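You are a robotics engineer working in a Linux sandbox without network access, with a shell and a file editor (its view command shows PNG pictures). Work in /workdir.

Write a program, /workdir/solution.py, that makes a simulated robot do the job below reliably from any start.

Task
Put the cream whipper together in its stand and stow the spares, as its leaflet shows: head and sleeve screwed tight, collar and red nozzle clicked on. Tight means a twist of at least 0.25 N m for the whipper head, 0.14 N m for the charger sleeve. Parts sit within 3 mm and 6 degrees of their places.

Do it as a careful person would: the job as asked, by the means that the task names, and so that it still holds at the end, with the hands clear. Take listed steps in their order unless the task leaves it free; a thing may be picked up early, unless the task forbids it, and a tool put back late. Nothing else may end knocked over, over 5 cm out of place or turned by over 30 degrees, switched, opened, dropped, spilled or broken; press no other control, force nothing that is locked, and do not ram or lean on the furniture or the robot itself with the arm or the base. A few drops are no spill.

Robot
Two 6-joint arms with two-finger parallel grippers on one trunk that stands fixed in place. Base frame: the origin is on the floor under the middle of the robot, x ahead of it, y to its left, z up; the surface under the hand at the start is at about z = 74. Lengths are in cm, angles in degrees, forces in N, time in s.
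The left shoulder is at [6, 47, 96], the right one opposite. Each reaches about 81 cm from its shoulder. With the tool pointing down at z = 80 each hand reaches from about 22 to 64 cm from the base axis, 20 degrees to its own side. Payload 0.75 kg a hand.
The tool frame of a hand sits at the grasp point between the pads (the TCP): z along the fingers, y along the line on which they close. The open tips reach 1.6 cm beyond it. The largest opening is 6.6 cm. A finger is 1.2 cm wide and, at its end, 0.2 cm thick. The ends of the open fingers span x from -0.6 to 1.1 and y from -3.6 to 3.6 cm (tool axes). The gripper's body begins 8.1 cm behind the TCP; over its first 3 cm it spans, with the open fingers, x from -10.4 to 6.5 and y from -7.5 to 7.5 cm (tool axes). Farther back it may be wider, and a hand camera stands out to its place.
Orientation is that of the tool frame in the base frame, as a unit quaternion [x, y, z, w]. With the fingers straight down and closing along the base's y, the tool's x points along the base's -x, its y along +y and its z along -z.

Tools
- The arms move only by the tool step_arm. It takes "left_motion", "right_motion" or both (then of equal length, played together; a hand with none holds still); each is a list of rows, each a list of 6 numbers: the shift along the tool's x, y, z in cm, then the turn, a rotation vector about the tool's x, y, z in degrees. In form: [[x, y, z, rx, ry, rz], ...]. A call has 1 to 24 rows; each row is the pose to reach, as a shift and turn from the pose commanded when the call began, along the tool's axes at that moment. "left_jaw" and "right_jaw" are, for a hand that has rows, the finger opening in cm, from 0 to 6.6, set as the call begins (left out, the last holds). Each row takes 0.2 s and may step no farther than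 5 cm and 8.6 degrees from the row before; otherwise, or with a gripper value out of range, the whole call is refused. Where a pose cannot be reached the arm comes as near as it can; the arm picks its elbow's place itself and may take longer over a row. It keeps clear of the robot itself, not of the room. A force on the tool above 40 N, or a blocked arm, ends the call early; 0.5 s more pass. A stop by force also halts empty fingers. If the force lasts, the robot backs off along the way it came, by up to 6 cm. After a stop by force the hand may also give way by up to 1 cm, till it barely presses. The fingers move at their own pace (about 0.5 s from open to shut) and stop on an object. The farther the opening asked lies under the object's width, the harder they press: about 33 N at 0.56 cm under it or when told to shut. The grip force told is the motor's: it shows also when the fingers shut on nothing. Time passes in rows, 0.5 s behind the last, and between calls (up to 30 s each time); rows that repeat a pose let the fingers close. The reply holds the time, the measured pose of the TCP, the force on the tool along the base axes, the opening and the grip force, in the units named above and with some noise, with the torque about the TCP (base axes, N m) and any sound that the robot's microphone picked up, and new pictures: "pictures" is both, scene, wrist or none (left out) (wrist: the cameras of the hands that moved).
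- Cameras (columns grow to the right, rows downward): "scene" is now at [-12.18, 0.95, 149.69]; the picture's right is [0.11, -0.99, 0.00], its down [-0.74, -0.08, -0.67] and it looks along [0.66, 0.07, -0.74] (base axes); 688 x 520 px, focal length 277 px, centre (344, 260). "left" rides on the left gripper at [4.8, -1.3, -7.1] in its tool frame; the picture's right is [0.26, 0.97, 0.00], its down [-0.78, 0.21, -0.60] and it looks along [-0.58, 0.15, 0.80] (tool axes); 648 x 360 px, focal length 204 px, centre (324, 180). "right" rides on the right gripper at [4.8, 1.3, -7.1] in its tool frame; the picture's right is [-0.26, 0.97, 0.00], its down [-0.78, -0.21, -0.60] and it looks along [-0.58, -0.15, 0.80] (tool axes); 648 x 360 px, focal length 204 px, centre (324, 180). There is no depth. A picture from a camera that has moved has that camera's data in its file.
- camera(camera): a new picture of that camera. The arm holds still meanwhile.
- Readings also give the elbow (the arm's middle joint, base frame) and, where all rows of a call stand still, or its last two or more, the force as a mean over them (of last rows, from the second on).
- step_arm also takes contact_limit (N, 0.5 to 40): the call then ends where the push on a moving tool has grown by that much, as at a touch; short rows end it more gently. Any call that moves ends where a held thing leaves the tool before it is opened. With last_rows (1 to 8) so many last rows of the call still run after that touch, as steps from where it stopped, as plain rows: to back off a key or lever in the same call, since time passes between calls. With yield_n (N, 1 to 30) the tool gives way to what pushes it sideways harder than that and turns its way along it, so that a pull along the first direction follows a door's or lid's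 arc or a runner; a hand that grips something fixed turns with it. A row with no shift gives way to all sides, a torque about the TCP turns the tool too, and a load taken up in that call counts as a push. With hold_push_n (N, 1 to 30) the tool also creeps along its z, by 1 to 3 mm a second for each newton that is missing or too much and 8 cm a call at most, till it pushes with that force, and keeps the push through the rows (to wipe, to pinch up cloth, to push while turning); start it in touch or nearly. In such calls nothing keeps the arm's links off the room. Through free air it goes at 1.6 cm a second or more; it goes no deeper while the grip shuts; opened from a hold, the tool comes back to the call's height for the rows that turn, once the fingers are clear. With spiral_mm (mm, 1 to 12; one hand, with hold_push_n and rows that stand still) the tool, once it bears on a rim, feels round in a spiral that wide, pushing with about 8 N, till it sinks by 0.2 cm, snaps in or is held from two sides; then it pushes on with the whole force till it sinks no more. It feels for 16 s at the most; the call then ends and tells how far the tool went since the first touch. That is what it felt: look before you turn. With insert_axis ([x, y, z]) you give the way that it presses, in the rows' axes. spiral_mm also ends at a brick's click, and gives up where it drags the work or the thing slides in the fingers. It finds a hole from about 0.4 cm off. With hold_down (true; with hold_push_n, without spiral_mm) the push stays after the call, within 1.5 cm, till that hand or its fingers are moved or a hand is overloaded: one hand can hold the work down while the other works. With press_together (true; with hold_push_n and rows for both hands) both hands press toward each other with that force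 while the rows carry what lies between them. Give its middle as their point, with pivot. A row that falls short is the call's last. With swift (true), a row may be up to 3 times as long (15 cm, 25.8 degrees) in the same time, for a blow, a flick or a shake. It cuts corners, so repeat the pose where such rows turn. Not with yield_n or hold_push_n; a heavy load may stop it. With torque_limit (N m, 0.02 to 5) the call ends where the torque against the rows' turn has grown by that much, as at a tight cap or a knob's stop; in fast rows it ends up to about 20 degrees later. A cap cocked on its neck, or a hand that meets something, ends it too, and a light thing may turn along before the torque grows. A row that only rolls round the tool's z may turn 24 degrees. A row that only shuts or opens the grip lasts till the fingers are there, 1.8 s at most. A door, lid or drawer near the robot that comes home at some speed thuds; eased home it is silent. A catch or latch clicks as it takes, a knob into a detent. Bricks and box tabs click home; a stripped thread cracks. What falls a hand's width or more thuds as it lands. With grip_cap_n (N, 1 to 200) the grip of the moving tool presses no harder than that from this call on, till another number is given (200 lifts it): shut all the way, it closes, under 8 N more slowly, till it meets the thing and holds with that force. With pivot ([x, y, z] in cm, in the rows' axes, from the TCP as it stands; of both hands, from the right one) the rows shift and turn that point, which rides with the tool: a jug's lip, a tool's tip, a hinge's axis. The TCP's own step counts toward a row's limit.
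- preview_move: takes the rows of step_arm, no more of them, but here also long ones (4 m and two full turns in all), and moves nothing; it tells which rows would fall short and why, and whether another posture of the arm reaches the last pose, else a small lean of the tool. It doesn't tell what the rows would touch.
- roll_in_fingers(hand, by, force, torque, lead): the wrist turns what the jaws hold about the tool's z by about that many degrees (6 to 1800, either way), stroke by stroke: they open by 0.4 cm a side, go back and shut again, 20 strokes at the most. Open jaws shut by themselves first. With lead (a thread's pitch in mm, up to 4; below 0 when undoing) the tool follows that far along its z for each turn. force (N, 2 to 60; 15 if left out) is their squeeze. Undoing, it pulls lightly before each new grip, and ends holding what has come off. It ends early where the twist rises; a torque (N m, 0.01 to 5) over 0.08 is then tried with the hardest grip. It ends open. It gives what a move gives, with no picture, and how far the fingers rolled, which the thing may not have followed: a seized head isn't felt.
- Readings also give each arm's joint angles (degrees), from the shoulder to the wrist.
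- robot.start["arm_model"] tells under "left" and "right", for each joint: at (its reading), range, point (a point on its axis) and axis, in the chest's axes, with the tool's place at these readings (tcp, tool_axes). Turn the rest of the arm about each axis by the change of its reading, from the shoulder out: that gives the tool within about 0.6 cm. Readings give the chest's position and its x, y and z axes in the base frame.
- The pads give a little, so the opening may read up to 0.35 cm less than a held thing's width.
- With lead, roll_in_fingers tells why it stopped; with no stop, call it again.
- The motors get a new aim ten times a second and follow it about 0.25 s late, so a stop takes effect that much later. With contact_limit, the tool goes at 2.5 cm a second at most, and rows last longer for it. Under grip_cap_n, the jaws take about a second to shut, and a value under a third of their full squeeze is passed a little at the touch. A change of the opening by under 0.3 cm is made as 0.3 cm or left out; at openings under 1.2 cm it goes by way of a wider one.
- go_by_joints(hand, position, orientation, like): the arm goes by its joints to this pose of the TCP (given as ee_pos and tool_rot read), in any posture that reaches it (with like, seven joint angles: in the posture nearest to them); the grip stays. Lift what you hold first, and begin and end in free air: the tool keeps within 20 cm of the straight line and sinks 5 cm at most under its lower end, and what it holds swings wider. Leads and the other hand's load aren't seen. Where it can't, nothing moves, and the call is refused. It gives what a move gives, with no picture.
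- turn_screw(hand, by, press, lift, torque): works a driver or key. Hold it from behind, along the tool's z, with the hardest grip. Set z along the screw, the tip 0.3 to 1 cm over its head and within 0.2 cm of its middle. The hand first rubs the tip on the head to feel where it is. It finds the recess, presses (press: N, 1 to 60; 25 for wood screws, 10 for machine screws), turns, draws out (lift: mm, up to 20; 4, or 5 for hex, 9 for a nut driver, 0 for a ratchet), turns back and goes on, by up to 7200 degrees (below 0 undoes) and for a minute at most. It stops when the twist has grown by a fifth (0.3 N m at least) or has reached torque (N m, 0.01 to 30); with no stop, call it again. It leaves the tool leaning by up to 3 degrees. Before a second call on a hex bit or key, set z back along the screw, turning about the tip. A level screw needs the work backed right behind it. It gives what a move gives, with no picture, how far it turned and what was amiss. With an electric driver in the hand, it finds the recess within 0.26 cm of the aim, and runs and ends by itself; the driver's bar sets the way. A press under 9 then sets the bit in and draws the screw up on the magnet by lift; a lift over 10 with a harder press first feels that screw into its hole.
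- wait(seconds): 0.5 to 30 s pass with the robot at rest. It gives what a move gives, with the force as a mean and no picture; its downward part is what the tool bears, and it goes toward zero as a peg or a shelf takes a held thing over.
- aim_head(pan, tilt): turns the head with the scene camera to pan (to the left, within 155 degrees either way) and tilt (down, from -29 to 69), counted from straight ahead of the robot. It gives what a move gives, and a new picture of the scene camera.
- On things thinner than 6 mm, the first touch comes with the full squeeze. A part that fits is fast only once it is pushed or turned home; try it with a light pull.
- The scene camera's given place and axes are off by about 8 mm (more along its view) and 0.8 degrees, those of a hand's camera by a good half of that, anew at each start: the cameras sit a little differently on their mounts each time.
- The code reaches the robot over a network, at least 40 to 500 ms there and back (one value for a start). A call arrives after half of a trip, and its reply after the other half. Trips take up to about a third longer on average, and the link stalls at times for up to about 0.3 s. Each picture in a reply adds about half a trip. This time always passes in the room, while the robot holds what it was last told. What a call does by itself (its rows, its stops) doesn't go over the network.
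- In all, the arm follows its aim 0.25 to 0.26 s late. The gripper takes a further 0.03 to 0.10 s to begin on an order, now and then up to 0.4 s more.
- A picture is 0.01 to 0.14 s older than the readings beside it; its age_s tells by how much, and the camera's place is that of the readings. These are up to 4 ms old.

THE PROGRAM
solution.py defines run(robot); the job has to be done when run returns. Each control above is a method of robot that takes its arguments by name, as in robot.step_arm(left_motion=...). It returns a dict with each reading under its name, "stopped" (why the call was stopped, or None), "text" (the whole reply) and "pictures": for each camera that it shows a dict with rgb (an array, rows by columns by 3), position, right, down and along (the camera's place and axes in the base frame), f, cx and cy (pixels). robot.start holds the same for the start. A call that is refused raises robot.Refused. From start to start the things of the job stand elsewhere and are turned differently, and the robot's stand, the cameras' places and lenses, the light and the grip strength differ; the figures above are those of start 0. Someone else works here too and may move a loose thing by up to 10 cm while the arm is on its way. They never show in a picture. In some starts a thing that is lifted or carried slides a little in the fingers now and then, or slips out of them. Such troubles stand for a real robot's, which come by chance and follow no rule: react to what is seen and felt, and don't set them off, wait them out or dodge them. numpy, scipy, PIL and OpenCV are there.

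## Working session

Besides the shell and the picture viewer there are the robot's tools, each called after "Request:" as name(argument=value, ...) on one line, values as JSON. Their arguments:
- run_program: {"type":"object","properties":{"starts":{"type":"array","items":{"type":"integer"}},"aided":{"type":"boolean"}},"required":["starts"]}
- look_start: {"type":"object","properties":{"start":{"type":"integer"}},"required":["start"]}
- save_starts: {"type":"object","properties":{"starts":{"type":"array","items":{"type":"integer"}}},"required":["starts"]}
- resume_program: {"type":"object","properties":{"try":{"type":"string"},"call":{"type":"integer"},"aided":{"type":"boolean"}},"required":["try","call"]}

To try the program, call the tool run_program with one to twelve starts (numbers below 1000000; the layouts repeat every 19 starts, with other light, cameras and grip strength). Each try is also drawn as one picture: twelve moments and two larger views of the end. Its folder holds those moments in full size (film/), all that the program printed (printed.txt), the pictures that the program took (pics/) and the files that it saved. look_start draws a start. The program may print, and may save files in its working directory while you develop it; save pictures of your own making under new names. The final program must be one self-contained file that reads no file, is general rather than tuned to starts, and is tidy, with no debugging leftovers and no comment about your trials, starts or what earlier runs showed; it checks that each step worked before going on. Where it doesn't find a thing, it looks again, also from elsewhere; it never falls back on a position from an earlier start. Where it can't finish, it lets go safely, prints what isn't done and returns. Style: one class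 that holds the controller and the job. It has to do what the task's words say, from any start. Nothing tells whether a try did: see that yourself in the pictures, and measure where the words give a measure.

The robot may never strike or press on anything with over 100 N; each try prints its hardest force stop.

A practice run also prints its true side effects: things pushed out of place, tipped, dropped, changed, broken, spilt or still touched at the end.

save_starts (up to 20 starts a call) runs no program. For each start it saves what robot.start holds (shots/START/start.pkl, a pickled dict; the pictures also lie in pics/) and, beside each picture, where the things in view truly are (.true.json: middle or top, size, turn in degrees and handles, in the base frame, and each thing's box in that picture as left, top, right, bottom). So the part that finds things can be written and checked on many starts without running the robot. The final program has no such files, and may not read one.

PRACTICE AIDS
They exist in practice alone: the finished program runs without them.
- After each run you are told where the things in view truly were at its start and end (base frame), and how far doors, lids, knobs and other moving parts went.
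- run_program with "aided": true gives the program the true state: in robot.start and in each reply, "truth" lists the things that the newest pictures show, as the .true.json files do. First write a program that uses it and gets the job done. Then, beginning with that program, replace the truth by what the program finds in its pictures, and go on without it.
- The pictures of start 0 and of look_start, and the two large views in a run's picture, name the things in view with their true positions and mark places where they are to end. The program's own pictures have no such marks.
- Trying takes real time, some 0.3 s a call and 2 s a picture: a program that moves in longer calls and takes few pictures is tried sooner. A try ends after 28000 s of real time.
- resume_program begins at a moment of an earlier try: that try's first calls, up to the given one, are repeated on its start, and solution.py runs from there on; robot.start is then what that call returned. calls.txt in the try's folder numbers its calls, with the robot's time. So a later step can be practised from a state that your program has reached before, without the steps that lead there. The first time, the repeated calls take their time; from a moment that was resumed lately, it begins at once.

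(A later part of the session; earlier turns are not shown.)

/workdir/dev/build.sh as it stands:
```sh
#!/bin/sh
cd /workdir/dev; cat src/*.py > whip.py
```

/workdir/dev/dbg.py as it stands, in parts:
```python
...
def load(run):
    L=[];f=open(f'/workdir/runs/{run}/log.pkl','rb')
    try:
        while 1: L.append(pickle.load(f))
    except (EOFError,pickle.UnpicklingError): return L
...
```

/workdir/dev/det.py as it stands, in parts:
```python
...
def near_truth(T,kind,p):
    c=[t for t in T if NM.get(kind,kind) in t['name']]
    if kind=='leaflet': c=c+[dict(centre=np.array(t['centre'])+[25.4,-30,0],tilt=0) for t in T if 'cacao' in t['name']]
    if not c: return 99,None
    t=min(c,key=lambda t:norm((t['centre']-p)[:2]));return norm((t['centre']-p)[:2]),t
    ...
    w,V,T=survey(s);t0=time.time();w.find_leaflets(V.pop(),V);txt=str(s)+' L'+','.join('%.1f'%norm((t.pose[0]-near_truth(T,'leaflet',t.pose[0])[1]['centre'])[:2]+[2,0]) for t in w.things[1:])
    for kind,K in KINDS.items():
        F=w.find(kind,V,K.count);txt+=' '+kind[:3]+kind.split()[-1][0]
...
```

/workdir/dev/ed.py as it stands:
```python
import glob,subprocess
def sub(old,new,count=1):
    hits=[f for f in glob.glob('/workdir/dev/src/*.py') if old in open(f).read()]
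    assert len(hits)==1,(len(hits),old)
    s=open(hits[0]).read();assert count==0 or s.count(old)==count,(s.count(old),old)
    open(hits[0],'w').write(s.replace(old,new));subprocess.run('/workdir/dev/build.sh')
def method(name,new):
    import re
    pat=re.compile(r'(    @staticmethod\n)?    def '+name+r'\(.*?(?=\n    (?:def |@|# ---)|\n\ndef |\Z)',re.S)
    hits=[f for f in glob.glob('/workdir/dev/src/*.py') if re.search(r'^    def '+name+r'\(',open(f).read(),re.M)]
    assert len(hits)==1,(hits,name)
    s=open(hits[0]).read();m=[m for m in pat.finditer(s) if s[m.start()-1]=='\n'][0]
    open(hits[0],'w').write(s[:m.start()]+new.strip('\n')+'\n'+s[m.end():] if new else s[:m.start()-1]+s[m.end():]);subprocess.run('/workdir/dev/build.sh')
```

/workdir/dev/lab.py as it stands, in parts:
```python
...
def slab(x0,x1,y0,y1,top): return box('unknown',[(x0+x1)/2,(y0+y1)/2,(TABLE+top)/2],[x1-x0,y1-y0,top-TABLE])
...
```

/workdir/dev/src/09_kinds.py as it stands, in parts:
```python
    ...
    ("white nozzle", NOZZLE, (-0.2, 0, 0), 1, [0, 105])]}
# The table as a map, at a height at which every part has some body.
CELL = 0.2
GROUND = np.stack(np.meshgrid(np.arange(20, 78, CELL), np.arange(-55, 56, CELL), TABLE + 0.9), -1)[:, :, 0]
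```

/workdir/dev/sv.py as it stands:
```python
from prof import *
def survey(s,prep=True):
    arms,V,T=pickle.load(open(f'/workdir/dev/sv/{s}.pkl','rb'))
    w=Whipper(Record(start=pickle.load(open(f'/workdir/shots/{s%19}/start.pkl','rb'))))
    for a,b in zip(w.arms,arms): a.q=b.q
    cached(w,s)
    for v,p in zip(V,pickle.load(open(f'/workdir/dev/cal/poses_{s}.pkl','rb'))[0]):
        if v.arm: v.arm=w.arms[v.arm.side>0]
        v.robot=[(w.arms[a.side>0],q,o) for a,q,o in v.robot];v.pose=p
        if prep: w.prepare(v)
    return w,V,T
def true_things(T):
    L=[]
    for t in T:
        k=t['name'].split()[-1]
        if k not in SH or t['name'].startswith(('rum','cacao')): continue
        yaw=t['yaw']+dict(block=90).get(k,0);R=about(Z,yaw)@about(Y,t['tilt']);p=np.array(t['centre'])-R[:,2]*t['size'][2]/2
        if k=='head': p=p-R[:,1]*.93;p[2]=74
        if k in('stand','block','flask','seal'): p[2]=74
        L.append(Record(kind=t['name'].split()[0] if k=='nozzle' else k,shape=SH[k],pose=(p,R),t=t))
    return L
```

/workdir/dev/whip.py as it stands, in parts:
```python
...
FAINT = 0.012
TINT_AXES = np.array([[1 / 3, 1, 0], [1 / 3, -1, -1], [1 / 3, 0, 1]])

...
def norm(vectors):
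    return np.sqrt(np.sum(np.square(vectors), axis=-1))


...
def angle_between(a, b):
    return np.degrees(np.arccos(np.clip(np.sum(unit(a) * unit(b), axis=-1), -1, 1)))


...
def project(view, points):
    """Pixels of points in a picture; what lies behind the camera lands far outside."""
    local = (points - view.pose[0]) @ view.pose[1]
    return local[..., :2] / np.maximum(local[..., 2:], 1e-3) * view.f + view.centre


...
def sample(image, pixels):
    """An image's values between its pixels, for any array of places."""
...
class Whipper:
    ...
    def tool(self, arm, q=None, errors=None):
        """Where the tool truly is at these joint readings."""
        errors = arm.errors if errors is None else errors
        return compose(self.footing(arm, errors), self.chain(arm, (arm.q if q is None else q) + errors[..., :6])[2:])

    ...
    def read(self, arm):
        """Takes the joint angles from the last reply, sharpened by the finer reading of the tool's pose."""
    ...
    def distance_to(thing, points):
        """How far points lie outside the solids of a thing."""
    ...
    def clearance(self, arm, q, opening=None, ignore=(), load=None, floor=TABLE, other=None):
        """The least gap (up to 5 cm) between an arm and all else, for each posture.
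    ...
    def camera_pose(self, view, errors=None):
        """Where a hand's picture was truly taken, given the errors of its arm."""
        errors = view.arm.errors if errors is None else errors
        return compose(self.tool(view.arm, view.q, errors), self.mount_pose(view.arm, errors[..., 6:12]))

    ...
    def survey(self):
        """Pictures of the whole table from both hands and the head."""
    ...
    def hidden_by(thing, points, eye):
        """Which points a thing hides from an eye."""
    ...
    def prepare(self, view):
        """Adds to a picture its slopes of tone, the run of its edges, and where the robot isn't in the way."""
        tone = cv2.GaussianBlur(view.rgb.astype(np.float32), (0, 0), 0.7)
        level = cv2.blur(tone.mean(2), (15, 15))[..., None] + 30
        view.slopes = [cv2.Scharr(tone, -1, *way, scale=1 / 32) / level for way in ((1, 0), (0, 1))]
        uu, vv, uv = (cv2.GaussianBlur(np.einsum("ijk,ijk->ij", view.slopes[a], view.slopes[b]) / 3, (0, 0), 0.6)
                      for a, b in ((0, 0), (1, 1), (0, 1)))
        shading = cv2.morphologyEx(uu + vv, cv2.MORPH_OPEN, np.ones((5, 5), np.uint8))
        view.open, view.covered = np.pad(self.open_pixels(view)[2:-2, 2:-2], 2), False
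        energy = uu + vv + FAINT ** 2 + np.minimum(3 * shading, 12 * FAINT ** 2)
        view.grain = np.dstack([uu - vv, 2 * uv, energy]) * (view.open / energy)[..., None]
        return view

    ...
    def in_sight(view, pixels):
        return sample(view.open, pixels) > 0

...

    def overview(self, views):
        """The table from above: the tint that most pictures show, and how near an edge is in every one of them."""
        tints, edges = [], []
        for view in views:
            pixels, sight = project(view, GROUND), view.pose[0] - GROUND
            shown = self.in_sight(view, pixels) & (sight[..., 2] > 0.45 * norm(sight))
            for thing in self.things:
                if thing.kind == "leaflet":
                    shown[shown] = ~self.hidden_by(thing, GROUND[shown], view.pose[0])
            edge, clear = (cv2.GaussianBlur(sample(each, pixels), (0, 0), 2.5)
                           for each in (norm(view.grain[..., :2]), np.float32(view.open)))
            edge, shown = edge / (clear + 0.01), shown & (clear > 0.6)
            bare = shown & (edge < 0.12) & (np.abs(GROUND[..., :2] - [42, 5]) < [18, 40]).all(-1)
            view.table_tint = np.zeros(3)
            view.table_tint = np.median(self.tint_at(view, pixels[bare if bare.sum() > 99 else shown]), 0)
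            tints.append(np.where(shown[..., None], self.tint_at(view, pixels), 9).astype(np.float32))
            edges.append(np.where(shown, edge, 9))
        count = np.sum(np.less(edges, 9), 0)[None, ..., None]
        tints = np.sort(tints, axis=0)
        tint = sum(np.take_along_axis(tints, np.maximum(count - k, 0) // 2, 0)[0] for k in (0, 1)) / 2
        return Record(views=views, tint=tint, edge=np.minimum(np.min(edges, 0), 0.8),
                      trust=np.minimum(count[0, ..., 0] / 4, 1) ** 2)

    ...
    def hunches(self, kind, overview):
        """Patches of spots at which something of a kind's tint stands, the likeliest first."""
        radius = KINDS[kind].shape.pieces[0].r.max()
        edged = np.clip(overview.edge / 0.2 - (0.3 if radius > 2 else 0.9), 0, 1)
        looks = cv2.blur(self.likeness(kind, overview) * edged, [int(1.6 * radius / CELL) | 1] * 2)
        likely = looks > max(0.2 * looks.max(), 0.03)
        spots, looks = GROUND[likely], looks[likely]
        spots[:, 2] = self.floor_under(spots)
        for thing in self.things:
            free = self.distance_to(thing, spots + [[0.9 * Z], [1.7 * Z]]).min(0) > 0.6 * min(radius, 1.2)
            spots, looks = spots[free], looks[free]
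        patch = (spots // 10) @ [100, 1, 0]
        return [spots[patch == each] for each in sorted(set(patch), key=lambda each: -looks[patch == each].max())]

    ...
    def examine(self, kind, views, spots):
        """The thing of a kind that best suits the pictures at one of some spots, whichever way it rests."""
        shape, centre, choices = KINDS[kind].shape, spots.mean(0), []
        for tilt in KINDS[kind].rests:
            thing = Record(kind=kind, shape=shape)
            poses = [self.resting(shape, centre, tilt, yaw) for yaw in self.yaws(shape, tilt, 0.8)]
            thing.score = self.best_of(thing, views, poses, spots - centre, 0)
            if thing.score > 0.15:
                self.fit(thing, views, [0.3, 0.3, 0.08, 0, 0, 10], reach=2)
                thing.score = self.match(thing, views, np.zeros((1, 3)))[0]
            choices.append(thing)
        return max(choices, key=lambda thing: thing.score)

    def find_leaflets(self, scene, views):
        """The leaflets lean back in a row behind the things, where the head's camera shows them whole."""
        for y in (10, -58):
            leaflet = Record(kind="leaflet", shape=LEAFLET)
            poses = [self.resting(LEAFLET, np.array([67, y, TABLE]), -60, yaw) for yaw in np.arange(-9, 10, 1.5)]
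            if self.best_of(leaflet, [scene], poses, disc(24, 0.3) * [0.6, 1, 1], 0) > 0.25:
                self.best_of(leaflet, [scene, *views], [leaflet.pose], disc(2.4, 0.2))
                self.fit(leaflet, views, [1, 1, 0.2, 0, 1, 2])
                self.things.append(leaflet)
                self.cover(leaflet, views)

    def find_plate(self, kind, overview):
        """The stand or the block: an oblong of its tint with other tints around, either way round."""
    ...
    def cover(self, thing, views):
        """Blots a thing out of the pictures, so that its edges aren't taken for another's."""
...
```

View /tmp/a.png

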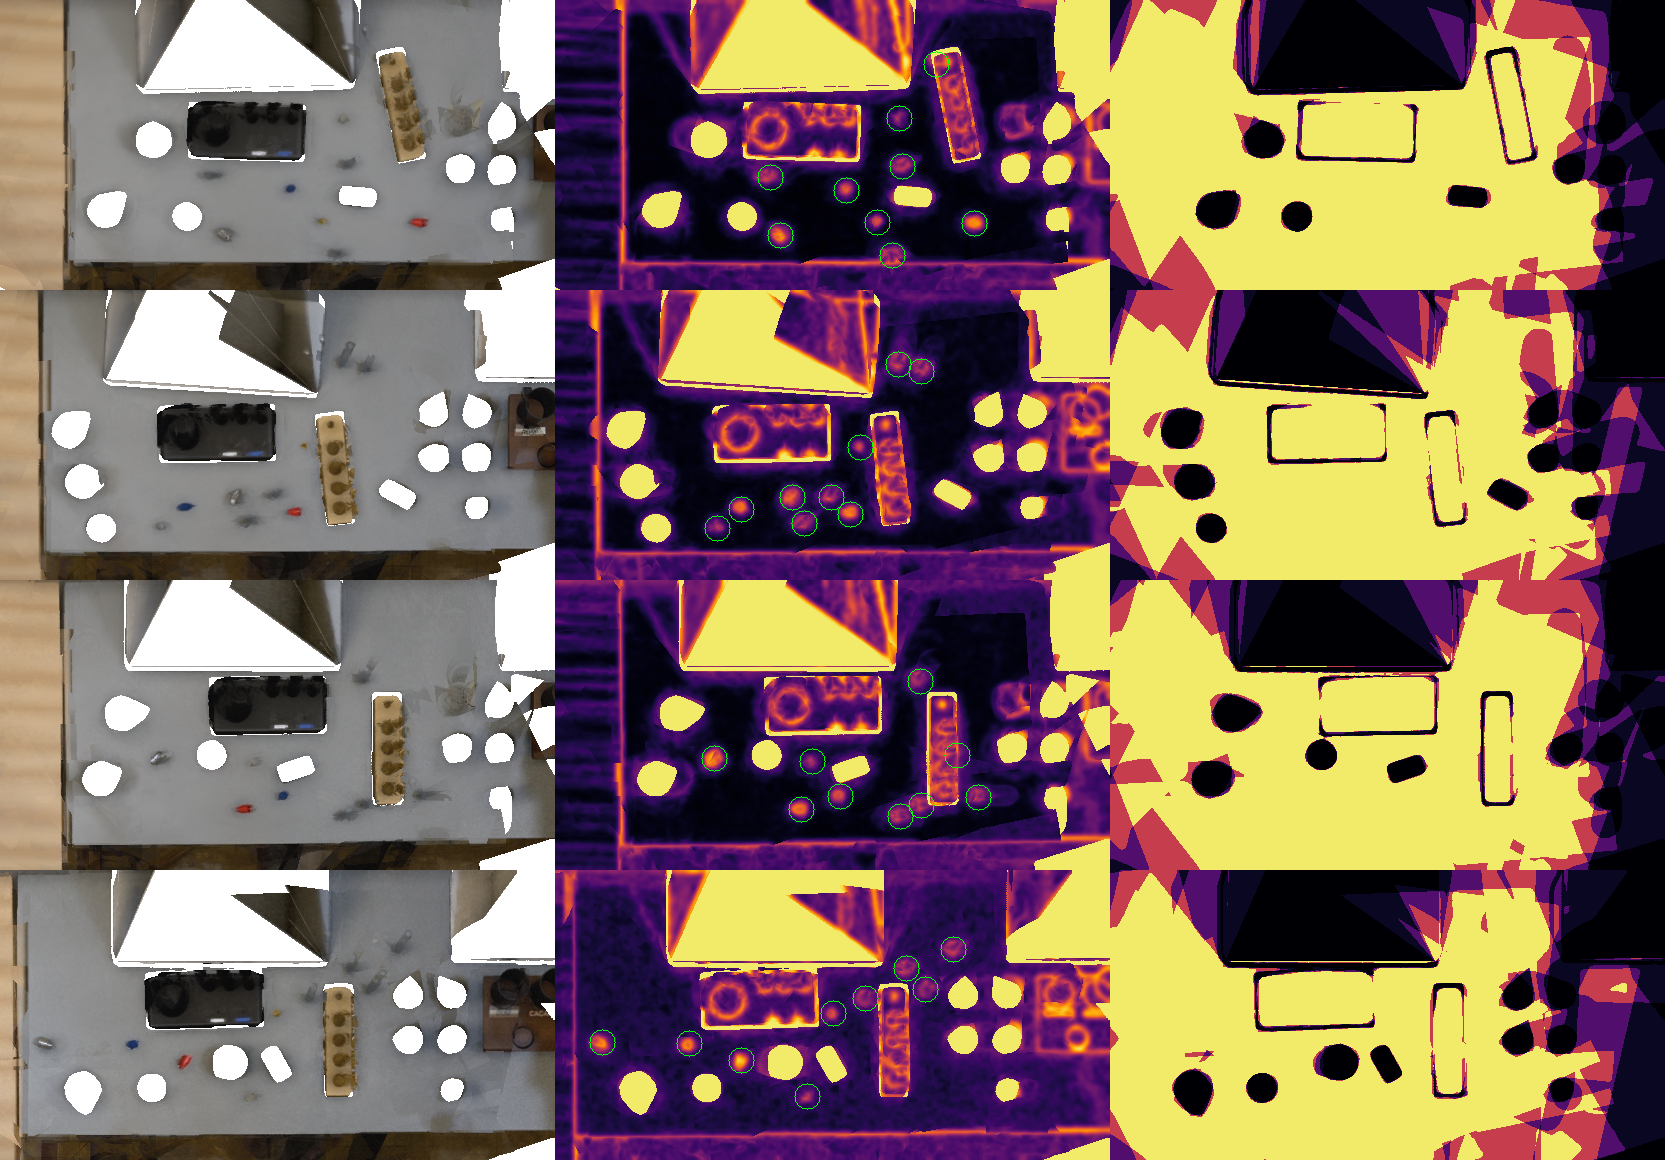

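```bash
cd /workdir && ./py - <<'E'
from ed import *
sub("energy = uu + vv + FAINT ** 2 + np.minimum(3 * shading, 12 * FAINT ** 2)","energy = uu + vv + np.clip(1.5 * shading, 0, 6 * FAINT ** 2) + FAINT ** 2 / 2 + 2 * np.quantile(uu + vv, 0.3)")
method('tint_at','')
method('overview','''
    def chart(self, view):
        """Adds to a picture where it shows each spot of the table, and in what tint against the bare table."""
        view.ground, sight = np.float32(project(view, GROUND).clip(-9, 9999)), view.pose[0] - GROUND
        view.shown = self.in_sight(view, view.ground) & (sight[..., 2] > 0.45 * norm(sight))
        for thing in self.things:
            if thing.kind == "leaflet":
                view.shown[view.shown.copy()] = ~self.hidden_by(thing, GROUND[view.shown], view.pose[0])
        view.tints = np.log(sample(view.rgb, view.ground) + np.float32(8)) @ TINT_AXES
        middle = view.shown & (np.abs(GROUND[..., :2] - [42, 5]) < [18, 40]).all(-1)
        view.tints -= np.median(view.tints[middle if middle.sum() > 0.2 * view.shown.sum() else view.shown], 0)

    def overview(self, views):
        """The table from above: the tint that most pictures show, and how near an edge is in every one of them."""
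        tints, edges = [], []
        for view in views:
            edge, clear = (cv2.GaussianBlur(cv2.remap(each, view.ground, None, cv2.INTER_LINEAR), (0, 0), 2.5)
                           for each in (np.hypot(view.grain[..., 0], view.grain[..., 1]), np.float32(view.open)))
            shown = view.shown & (clear > 0.6)
            tints.append(np.where(shown[..., None], view.tints, 9))
            edges.append(np.where(shown, edge / (clear + 0.01), 9))
        count, edge = np.sum(np.less(edges, 9), 0), np.minimum(np.min(edges, 0), 0.8)
        tint = np.take_along_axis(np.sort(np.stack(tints, -1)), count[..., None, None] // 2, -1)[..., 0]
        bare = cv2.erode(np.uint8((edge < 0.25) & (norm(tint / [0.5, 0.12, 0.15]) < 1)), np.ones((7, 7), np.uint8))
        table = cv2.morphologyEx(np.pad(bare, 40), cv2.MORPH_CLOSE, np.ones((75, 75), np.uint8))[40:-40, 40:-40]
        return Record(views=views, tint=tint, edge=edge, bare=bare, trust=np.minimum(count / 3, 1) ** 2, table=table)
''')
sub("TINT_AXES = np.array(","TINT_AXES = np.float32(")
sub("edged = np.clip(overview.edge / 0.2 - (0.3 if radius > 2 else 0.9), 0, 1)","edged = np.clip(overview.edge / 0.2 - 0.3 if radius > 2 else overview.edge * overview.table / 0.2 - 1, 0, 1)")
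sub('''                self.things.append(leaflet)
                self.cover(leaflet, views)
''','''                self.things.append(leaflet)
''')
sub("            choices.append(thing)\n        return max","            thing.score -= 0.06 * (tilt != KINDS[kind].rests[0])\n            choices.append(thing)\n        return max")
method('find','''
    def find(self, kinds, views):
        """Finds one more thing for each of these kinds in some pictures, the clearest first.  Returns those found."""
        for view in views:
            self.chart(view)
        for thing in self.things[1:]:
            self.cover(thing, views)
        found, wanted, tried = [], list(kinds), {}
        for share in (0.75, 0.5):
            for kind in list(wanted):
                overview = self.overview(views)
                if KINDS[kind].shape.plate:
                    choices = [self.find_plate(kind, overview)]
                else:
                    patches = {(kind, *spots[0] // 10): spots for spots in self.hunches(kind, overview)}
                    tried.update({key: self.examine(kind, views, patches[key]) for key in patches.keys() - tried})
                    choices = [tried[key] for key in patches]
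                thing = max(choices, key=lambda each: each.score, default=None)
                if thing and thing.score > share * KINDS[kind].score:
                    thing.choices = choices
                    found.append(thing)
                    wanted.remove(kind)
                    self.things.append(thing)
                    self.cover(thing, views)
                    tried = {key: each for key, each in tried.items() if norm(each.pose[0] - thing.pose[0]) > 8}
        return found
''')
s=open('dev/src/09_kinds.py').read()
s='''
# Each kind's shape, its tint against the table (brightness, red, blue), how well its edges usually match,
# how many there are, and the tilts at which it can rest.
KINDS = {name: Record(shape=shape, tint=np.array(tint), score=score, count=count, rests=rests)
         for name, shape, tint, score, count, rests in [
    ("block", BLOCK, (-0.2, 0.25, -0.5), 0.42, 1, [0]),
    ("stand", STAND, (-1.25, 0.04, -0.06), 0.4, 1, [0]),
    ("brown bottle", BOTTLE, (-1.45, 0.3, -0.35), 0.45, 1, [0]),
    ("yellow bottle", BOTTLE, (-0.95, 0.2, -1.1), 0.35, 1, [0]),
    ("blue bottle", BOTTLE, (-1.15, 0, 0.3), 0.35, 1, [0]),
    ("jigger", JIGGER, (-1, 0.2, -1.1), 0.5, 1, [0]),
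    ("flask", FLASK, (-0.4, 0, 0), 0.58, 1, [0]),
    ("head", HEAD, (-1, 0, 0), 0.55, 1, [0]),
    ("seal", SEAL, (-0.3, 0.55, -0.5), 0.7, 1, [0, 180]),
    ("red nozzle", NOZZLE, (-0.8, 1.05, -0.2), 0.5, 1, [105, 0]),
    ("blue nozzle", NOZZLE, (-1, -0.4, 0.5), 0.55, 1, [0, 105]),
    ("clear bottle", BOTTLE, (-0.4, 0, -0.05), 0.32, 1, [0]),
    ("sleeve", SLEEVE, (0.1, 0, 0), 0.55, 1, [90, 0, 180]),
    ("charger", CHARGER, (-0.5, 0, 0), 0.55, 4, [0, 90]),
    ("pin", PIN, (-0.7, 0.25, -0.8), 0.4, 1, [0, 80, 180]),
    ("collar", COLLAR, (-0.3, 0, 0), 0.35, 1, [90, 0]),
    ("white nozzle", NOZZLE, (-0.2, 0, 0), 0.38, 1, [0, 105])]}
'''+s[s.index('# The table as'):]
open('dev/src/09_kinds.py','w').write(s);sub("np.arange(-55, 56, CELL)","np.arange(-58, 56, CELL)")
s=open('dev/det.py').read()
s=s[:s.index("    for kind,K in KINDS")]+'''    A=w.find([k for k,K in KINDS.items() for _ in range(K.count)],V)
    for kind,K in KINDS.items():
        F=[t for t in A if t.kind==kind];txt+=' '+kind[:3]+kind.split()[-1][0]
        if len(F)<K.count: txt+='!MISS'
        for c in F:
            d,t=near_truth(T,kind,w.middle(c));ok=d<1.8+(kind=='head');tilt=angle_between(c.pose[1][:,2],Z)
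            txt+=(':%.0f'%(100*c.score)+('' if abs(tilt-t['tilt'])<20 else '!TILT')) if ok else '!WRONG%.0f(%.0f,%.0f t%d)'%(100*c.score,*c.pose[0][:2],tilt)
        if not F: continue
        b=max([c.score for c in F[-1].choices if near_truth(T,kind,w.middle(c))[0]>3 and not any(c is f for f in F)]+[0])
        if b>F[-1].score*.7: txt+='/%.0f'%(100*b)
    print(txt,'%.0fs'%(time.time()-t0),flush=True)
    pickle.dump([(t.kind,t.pose) for t in w.things],open(f'/workdir/dev/cal/things_{s}.pkl','wb'))
'''
open('dev/det.py','w').write(s)
E
(./py dev/det.py $(seq 19 28) > /tmp/o1 &  ./py dev/det.py $(seq 29 37) > /tmp/o2; wait); cat /tmp/o1 /tmp/o2
```

```text
19 L0.4,5.9 blob:51 stas:44 brob:52 yelb:37 blub:34 jigj:65 flaf:55 heah:64 seas:65 redn:36 blun:62 cleb:32 sles:53 chac:59:57:54:56 pinp:34 colc:33 whin:25 41s
20 L0.7,1.2 blob:48 stas:44 brob:40 yelb:35 blub:37 jigj:56 flaf:57 heah:49 seas:71 redn:58 blun:54 cleb:25 sles:55 chac:58:52:50:45 pinp:44 colc:26 whin:35 41s
21 L0.6,1.5 blob:44 stas:39 brob:36 yelb:33 blub!MISS jigj!MISS flaf:60 heah:49 seas:76 redn:58 blun:63 cleb!MISS sles:58 chac:57:56:53:32 pinp:36 colc!MISS whin!WRONG20(30,-1 t0)/14 40s
22 L0.8,0.7 blob:46 stas:43 brob:48 yelb:33 blub:36 jigj:58 flaf:60 heah:54 seas:73 redn:53 blun:55 cleb:29 sles:49 chac:60:59:50:48 pinp:41 colc:34 whin:35 45s
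23 L0.6,0.6 blob:48 stas:41 brob:42 yelb:31 blub:32 jigj:56 flaf:58 heah:53 seas:68 redn:47 blun:57 cleb:23 sles:56 chac:51:51:47:39 pinp:33 colc:25 whin:26/18 47s
24 L0.2,0.1 blob:41 stas:38 brob:44 yelb:32 blub:36 jigj:50 flaf:64 heah:53 seas:70 redn:53 blun:62 cleb:20 sles:52 chac!MISS:61:60:53 pinp:40 colc:29 whin:30 43s
25 L3.6,4.8 blob:51 stas:46 brob:43 yelb:40 blub:31 jigj!MISS flaf:63 heah:57 seas:60 redn:53 blun:48 cleb:28 sles:52 chac:62:62:55:53 pinp:37 colc:41 whin:34 43s
26 L0.2,0.7 blob:45 stas:40 brob:41 yelb:29 blub:34 jigj:51 flaf:58 heah:50 seas:76 redn:36 blun:48 cleb:23 sles:44 chac:57:47:45:43 pinp:40 colc:28/20 whin:27/20 41s
27 L0.1,0.0 blob:49 stas:42 brob:42 yelb:40 blub:35 jigj:60 flaf:61 heah:56 seas:70 redn:51 blun:59 cleb:25 sles:55 chac!MISS:59:55:31 pinp:46 colc:32/29 whin:27/19 41s
28 L0.3,0.2 blob:49 stas:42 brob:45 yelb:34 blub:33 jigj:54 flaf:56 heah:56 seas:68 redn:53 blun:62 cleb:26 sles:49 chac:59:55:50:48 pinp:20 colc:24 whin:30 43s
29 L71.8,0.5 blob:48 stas:44 brob:44 yelb:39 blub:32 jigj:64 flaf:55 heah:43 seas:73 redn:53 blun:53 cleb:27 sles:63 chac:61:59:56:45 pinp:29 colc:27 whin:36 39s
30 L0.3,0.3 blob:44 stas:42 brob:47 yelb:38 blub:28 jigj:63 flaf:57 heah:54 seas:72 redn:43 blun:58 cleb:27 sles:53 chac:52:52:48:43 pinp:44 colc:29 whin:34 32s
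31 L0.2,2.3 blob:47 stas:42 brob:41 yelb:38 blub:34 jigj:55 flaf:64 heah:55 seas:73 redn:51 blun:59 cleb:30 sles:50 chac:67:52:50:38 pinp!MISS colc:32 whin:30/25 43s
32 L1.4,1.4 blob:43 stas:40 brob:39/29 yelb:36 blub:32 jigj:49 flaf:51 heah:49 seas:70 redn:53 blun:57 cleb:24 sles:52 chac:61:59:57:44 pinp:37 colc:21/16 whin:34 41s
33 L0.8,1.3 blob:46 stas:41 brob:42 yelb:37 blub:31 jigj:53 flaf:62 heah:58 seas:73 redn:50 blun:63 cleb:25 sles:49 chac:57:46:41:33 pinp:35 colc:25 whin:38/32 43s
34 L0.7,0.9 blob:48 stas:43 brob:41 yelb:37 blub:38 jigj:48 flaf:55 heah:50 seas:73 redn:55 blun:64 cleb:23 sles:58 chac:55:55:48:41 pinp!MISS colc:33 whin:35 32s
35 L0.2,1.0 blob:44 stas:39 brob:42 yelb:35 blub:31 jigj:55 flaf:60 heah:49 seas:70 redn:59 blun:61 cleb:24 sles:50 chac:64:54:52:47 pinp:49 colc:27 whin:32 41s
36 L0.3,0.2 blob:48 stas:44 brob:47 yelb:37 blub:29 jigj:62 flaf:56 heah:53 seas:73 redn:53 blun:62 cleb:29 sles:51 chac:66:58:57:57 pinp:43 colc!MISS whin:34 41s
37 L0.4,0.4 blob:47 stas:41 brob:46 yelb:37 blub:34 jigj:58 flaf:57 heah:56 seas:73 redn:50 blun:62 cleb:27 sles:56 chac:59:61:54:43 pinp:26 colc:25 whin:32 39s
```

```bash
cd /workdir && cat > /tmp/c.py <<'E'
from det import *
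rng=np.random.default_rng(1)
G=GROUND[::10,::10].reshape(-1,3);G=G[(G[:,0]>23)&(G[:,0]<73)&(G[:,1]>-51)&(G[:,1]<50)]
W=[]
for s in (21,27,36,26):
    w,V,T=survey(s);V.pop();th=[Record(kind=k,pose=p,shape=KINDS[k].shape if k in KINDS else LEAFLET) for k,p in pickle.load(open(f'dev/cal/things_{s}.pkl','rb'))[1:] if k in('leaflet','flask') or 'bottle' in k]
    ok=np.all([w.distance_to(t,G)>.5 for t in th],0);W.append((th,ok))
def weight(v):
    d=v.pose[0]-G;b=w.in_sight(v,project(v,G))&(d[:,2]>.45*norm(d));o=[]
    for th,ok in W:
        c=b&ok
        for t in th: c[c.copy()]=~w.hidden_by(t,G[c],v.pose[0])
        o.append(c*(30/norm(d))**1.5)
    return np.array(o)
S=sum(weight(v) for v in V);w.things=w.things[:1]+[slab(20,90,-90,60,90.5),slab(63,90,-90,60,101)];C=[]
for a in w.arms: a.errors=np.zeros(18);a.q=PARKED
for a in w.arms:
    Q=np.round(rng.uniform(JOINT_LOW+8,JOINT_HIGH-8,(400000,6))/2)*2;p,R=w.tool(a,Q);Q=Q[(R[:,2,2]<-.5)&(p[:,2]>93)&(p[:,2]<103)&(p[:,0]>22)&(np.abs(p[:,1])<55)&(np.abs(Q[:,3])<70)&(np.abs(Q[:,5])<140)][:1500]
    Q=Q[w.clearance(a,Q,6.6)>3.2];v0=[v for v in V if v.arm is a][0];print(len(Q))
    for q in Q: v=Record(arm=a,q=q,f=204,centre=v0.centre,open=v0.open);v.pose=w.camera_pose(v);C.append((a.name,q,weight(v)))
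for k in range(8):
    n,q,x=max(C,key=lambda c:-np.exp(-(S+c[2])/1.5).sum());S=S+x;print(n,q.astype(int).tolist(),np.quantile(np.concatenate([s[ok] for s,(th,ok) in zip(S,W)]),[.02,.05,.2,.5]))
E
./py /tmp/c.py
```

```text
854
852
right [-6, -38, 154, 58, 20, 120] [ 1.37  1.63  2.72  4.11]
right [38, 16, 88, -38, 74, -138] [ 1.47  2.00  3.05  4.33]
left [60, -16, 130, -44, 70, -42] [ 1.63  2.12  3.23  4.71]
right [22, -20, 124, -24, 54, -68] [ 1.82  2.28  3.59  4.91]
left [14, -2, 114, -34, 48, -138] [ 2.02  2.61  3.76  5.13]
right [-4, 16, 96, 58, 62, 58] [ 2.44  2.87  4.07  5.37]
left [42, 30, 58, -4, 108, -46] [ 2.53  3.00  4.27  5.70]
right [-20, 2, 110, 54, 54, 112] [ 2.76  3.27  4.52  5.84]
```

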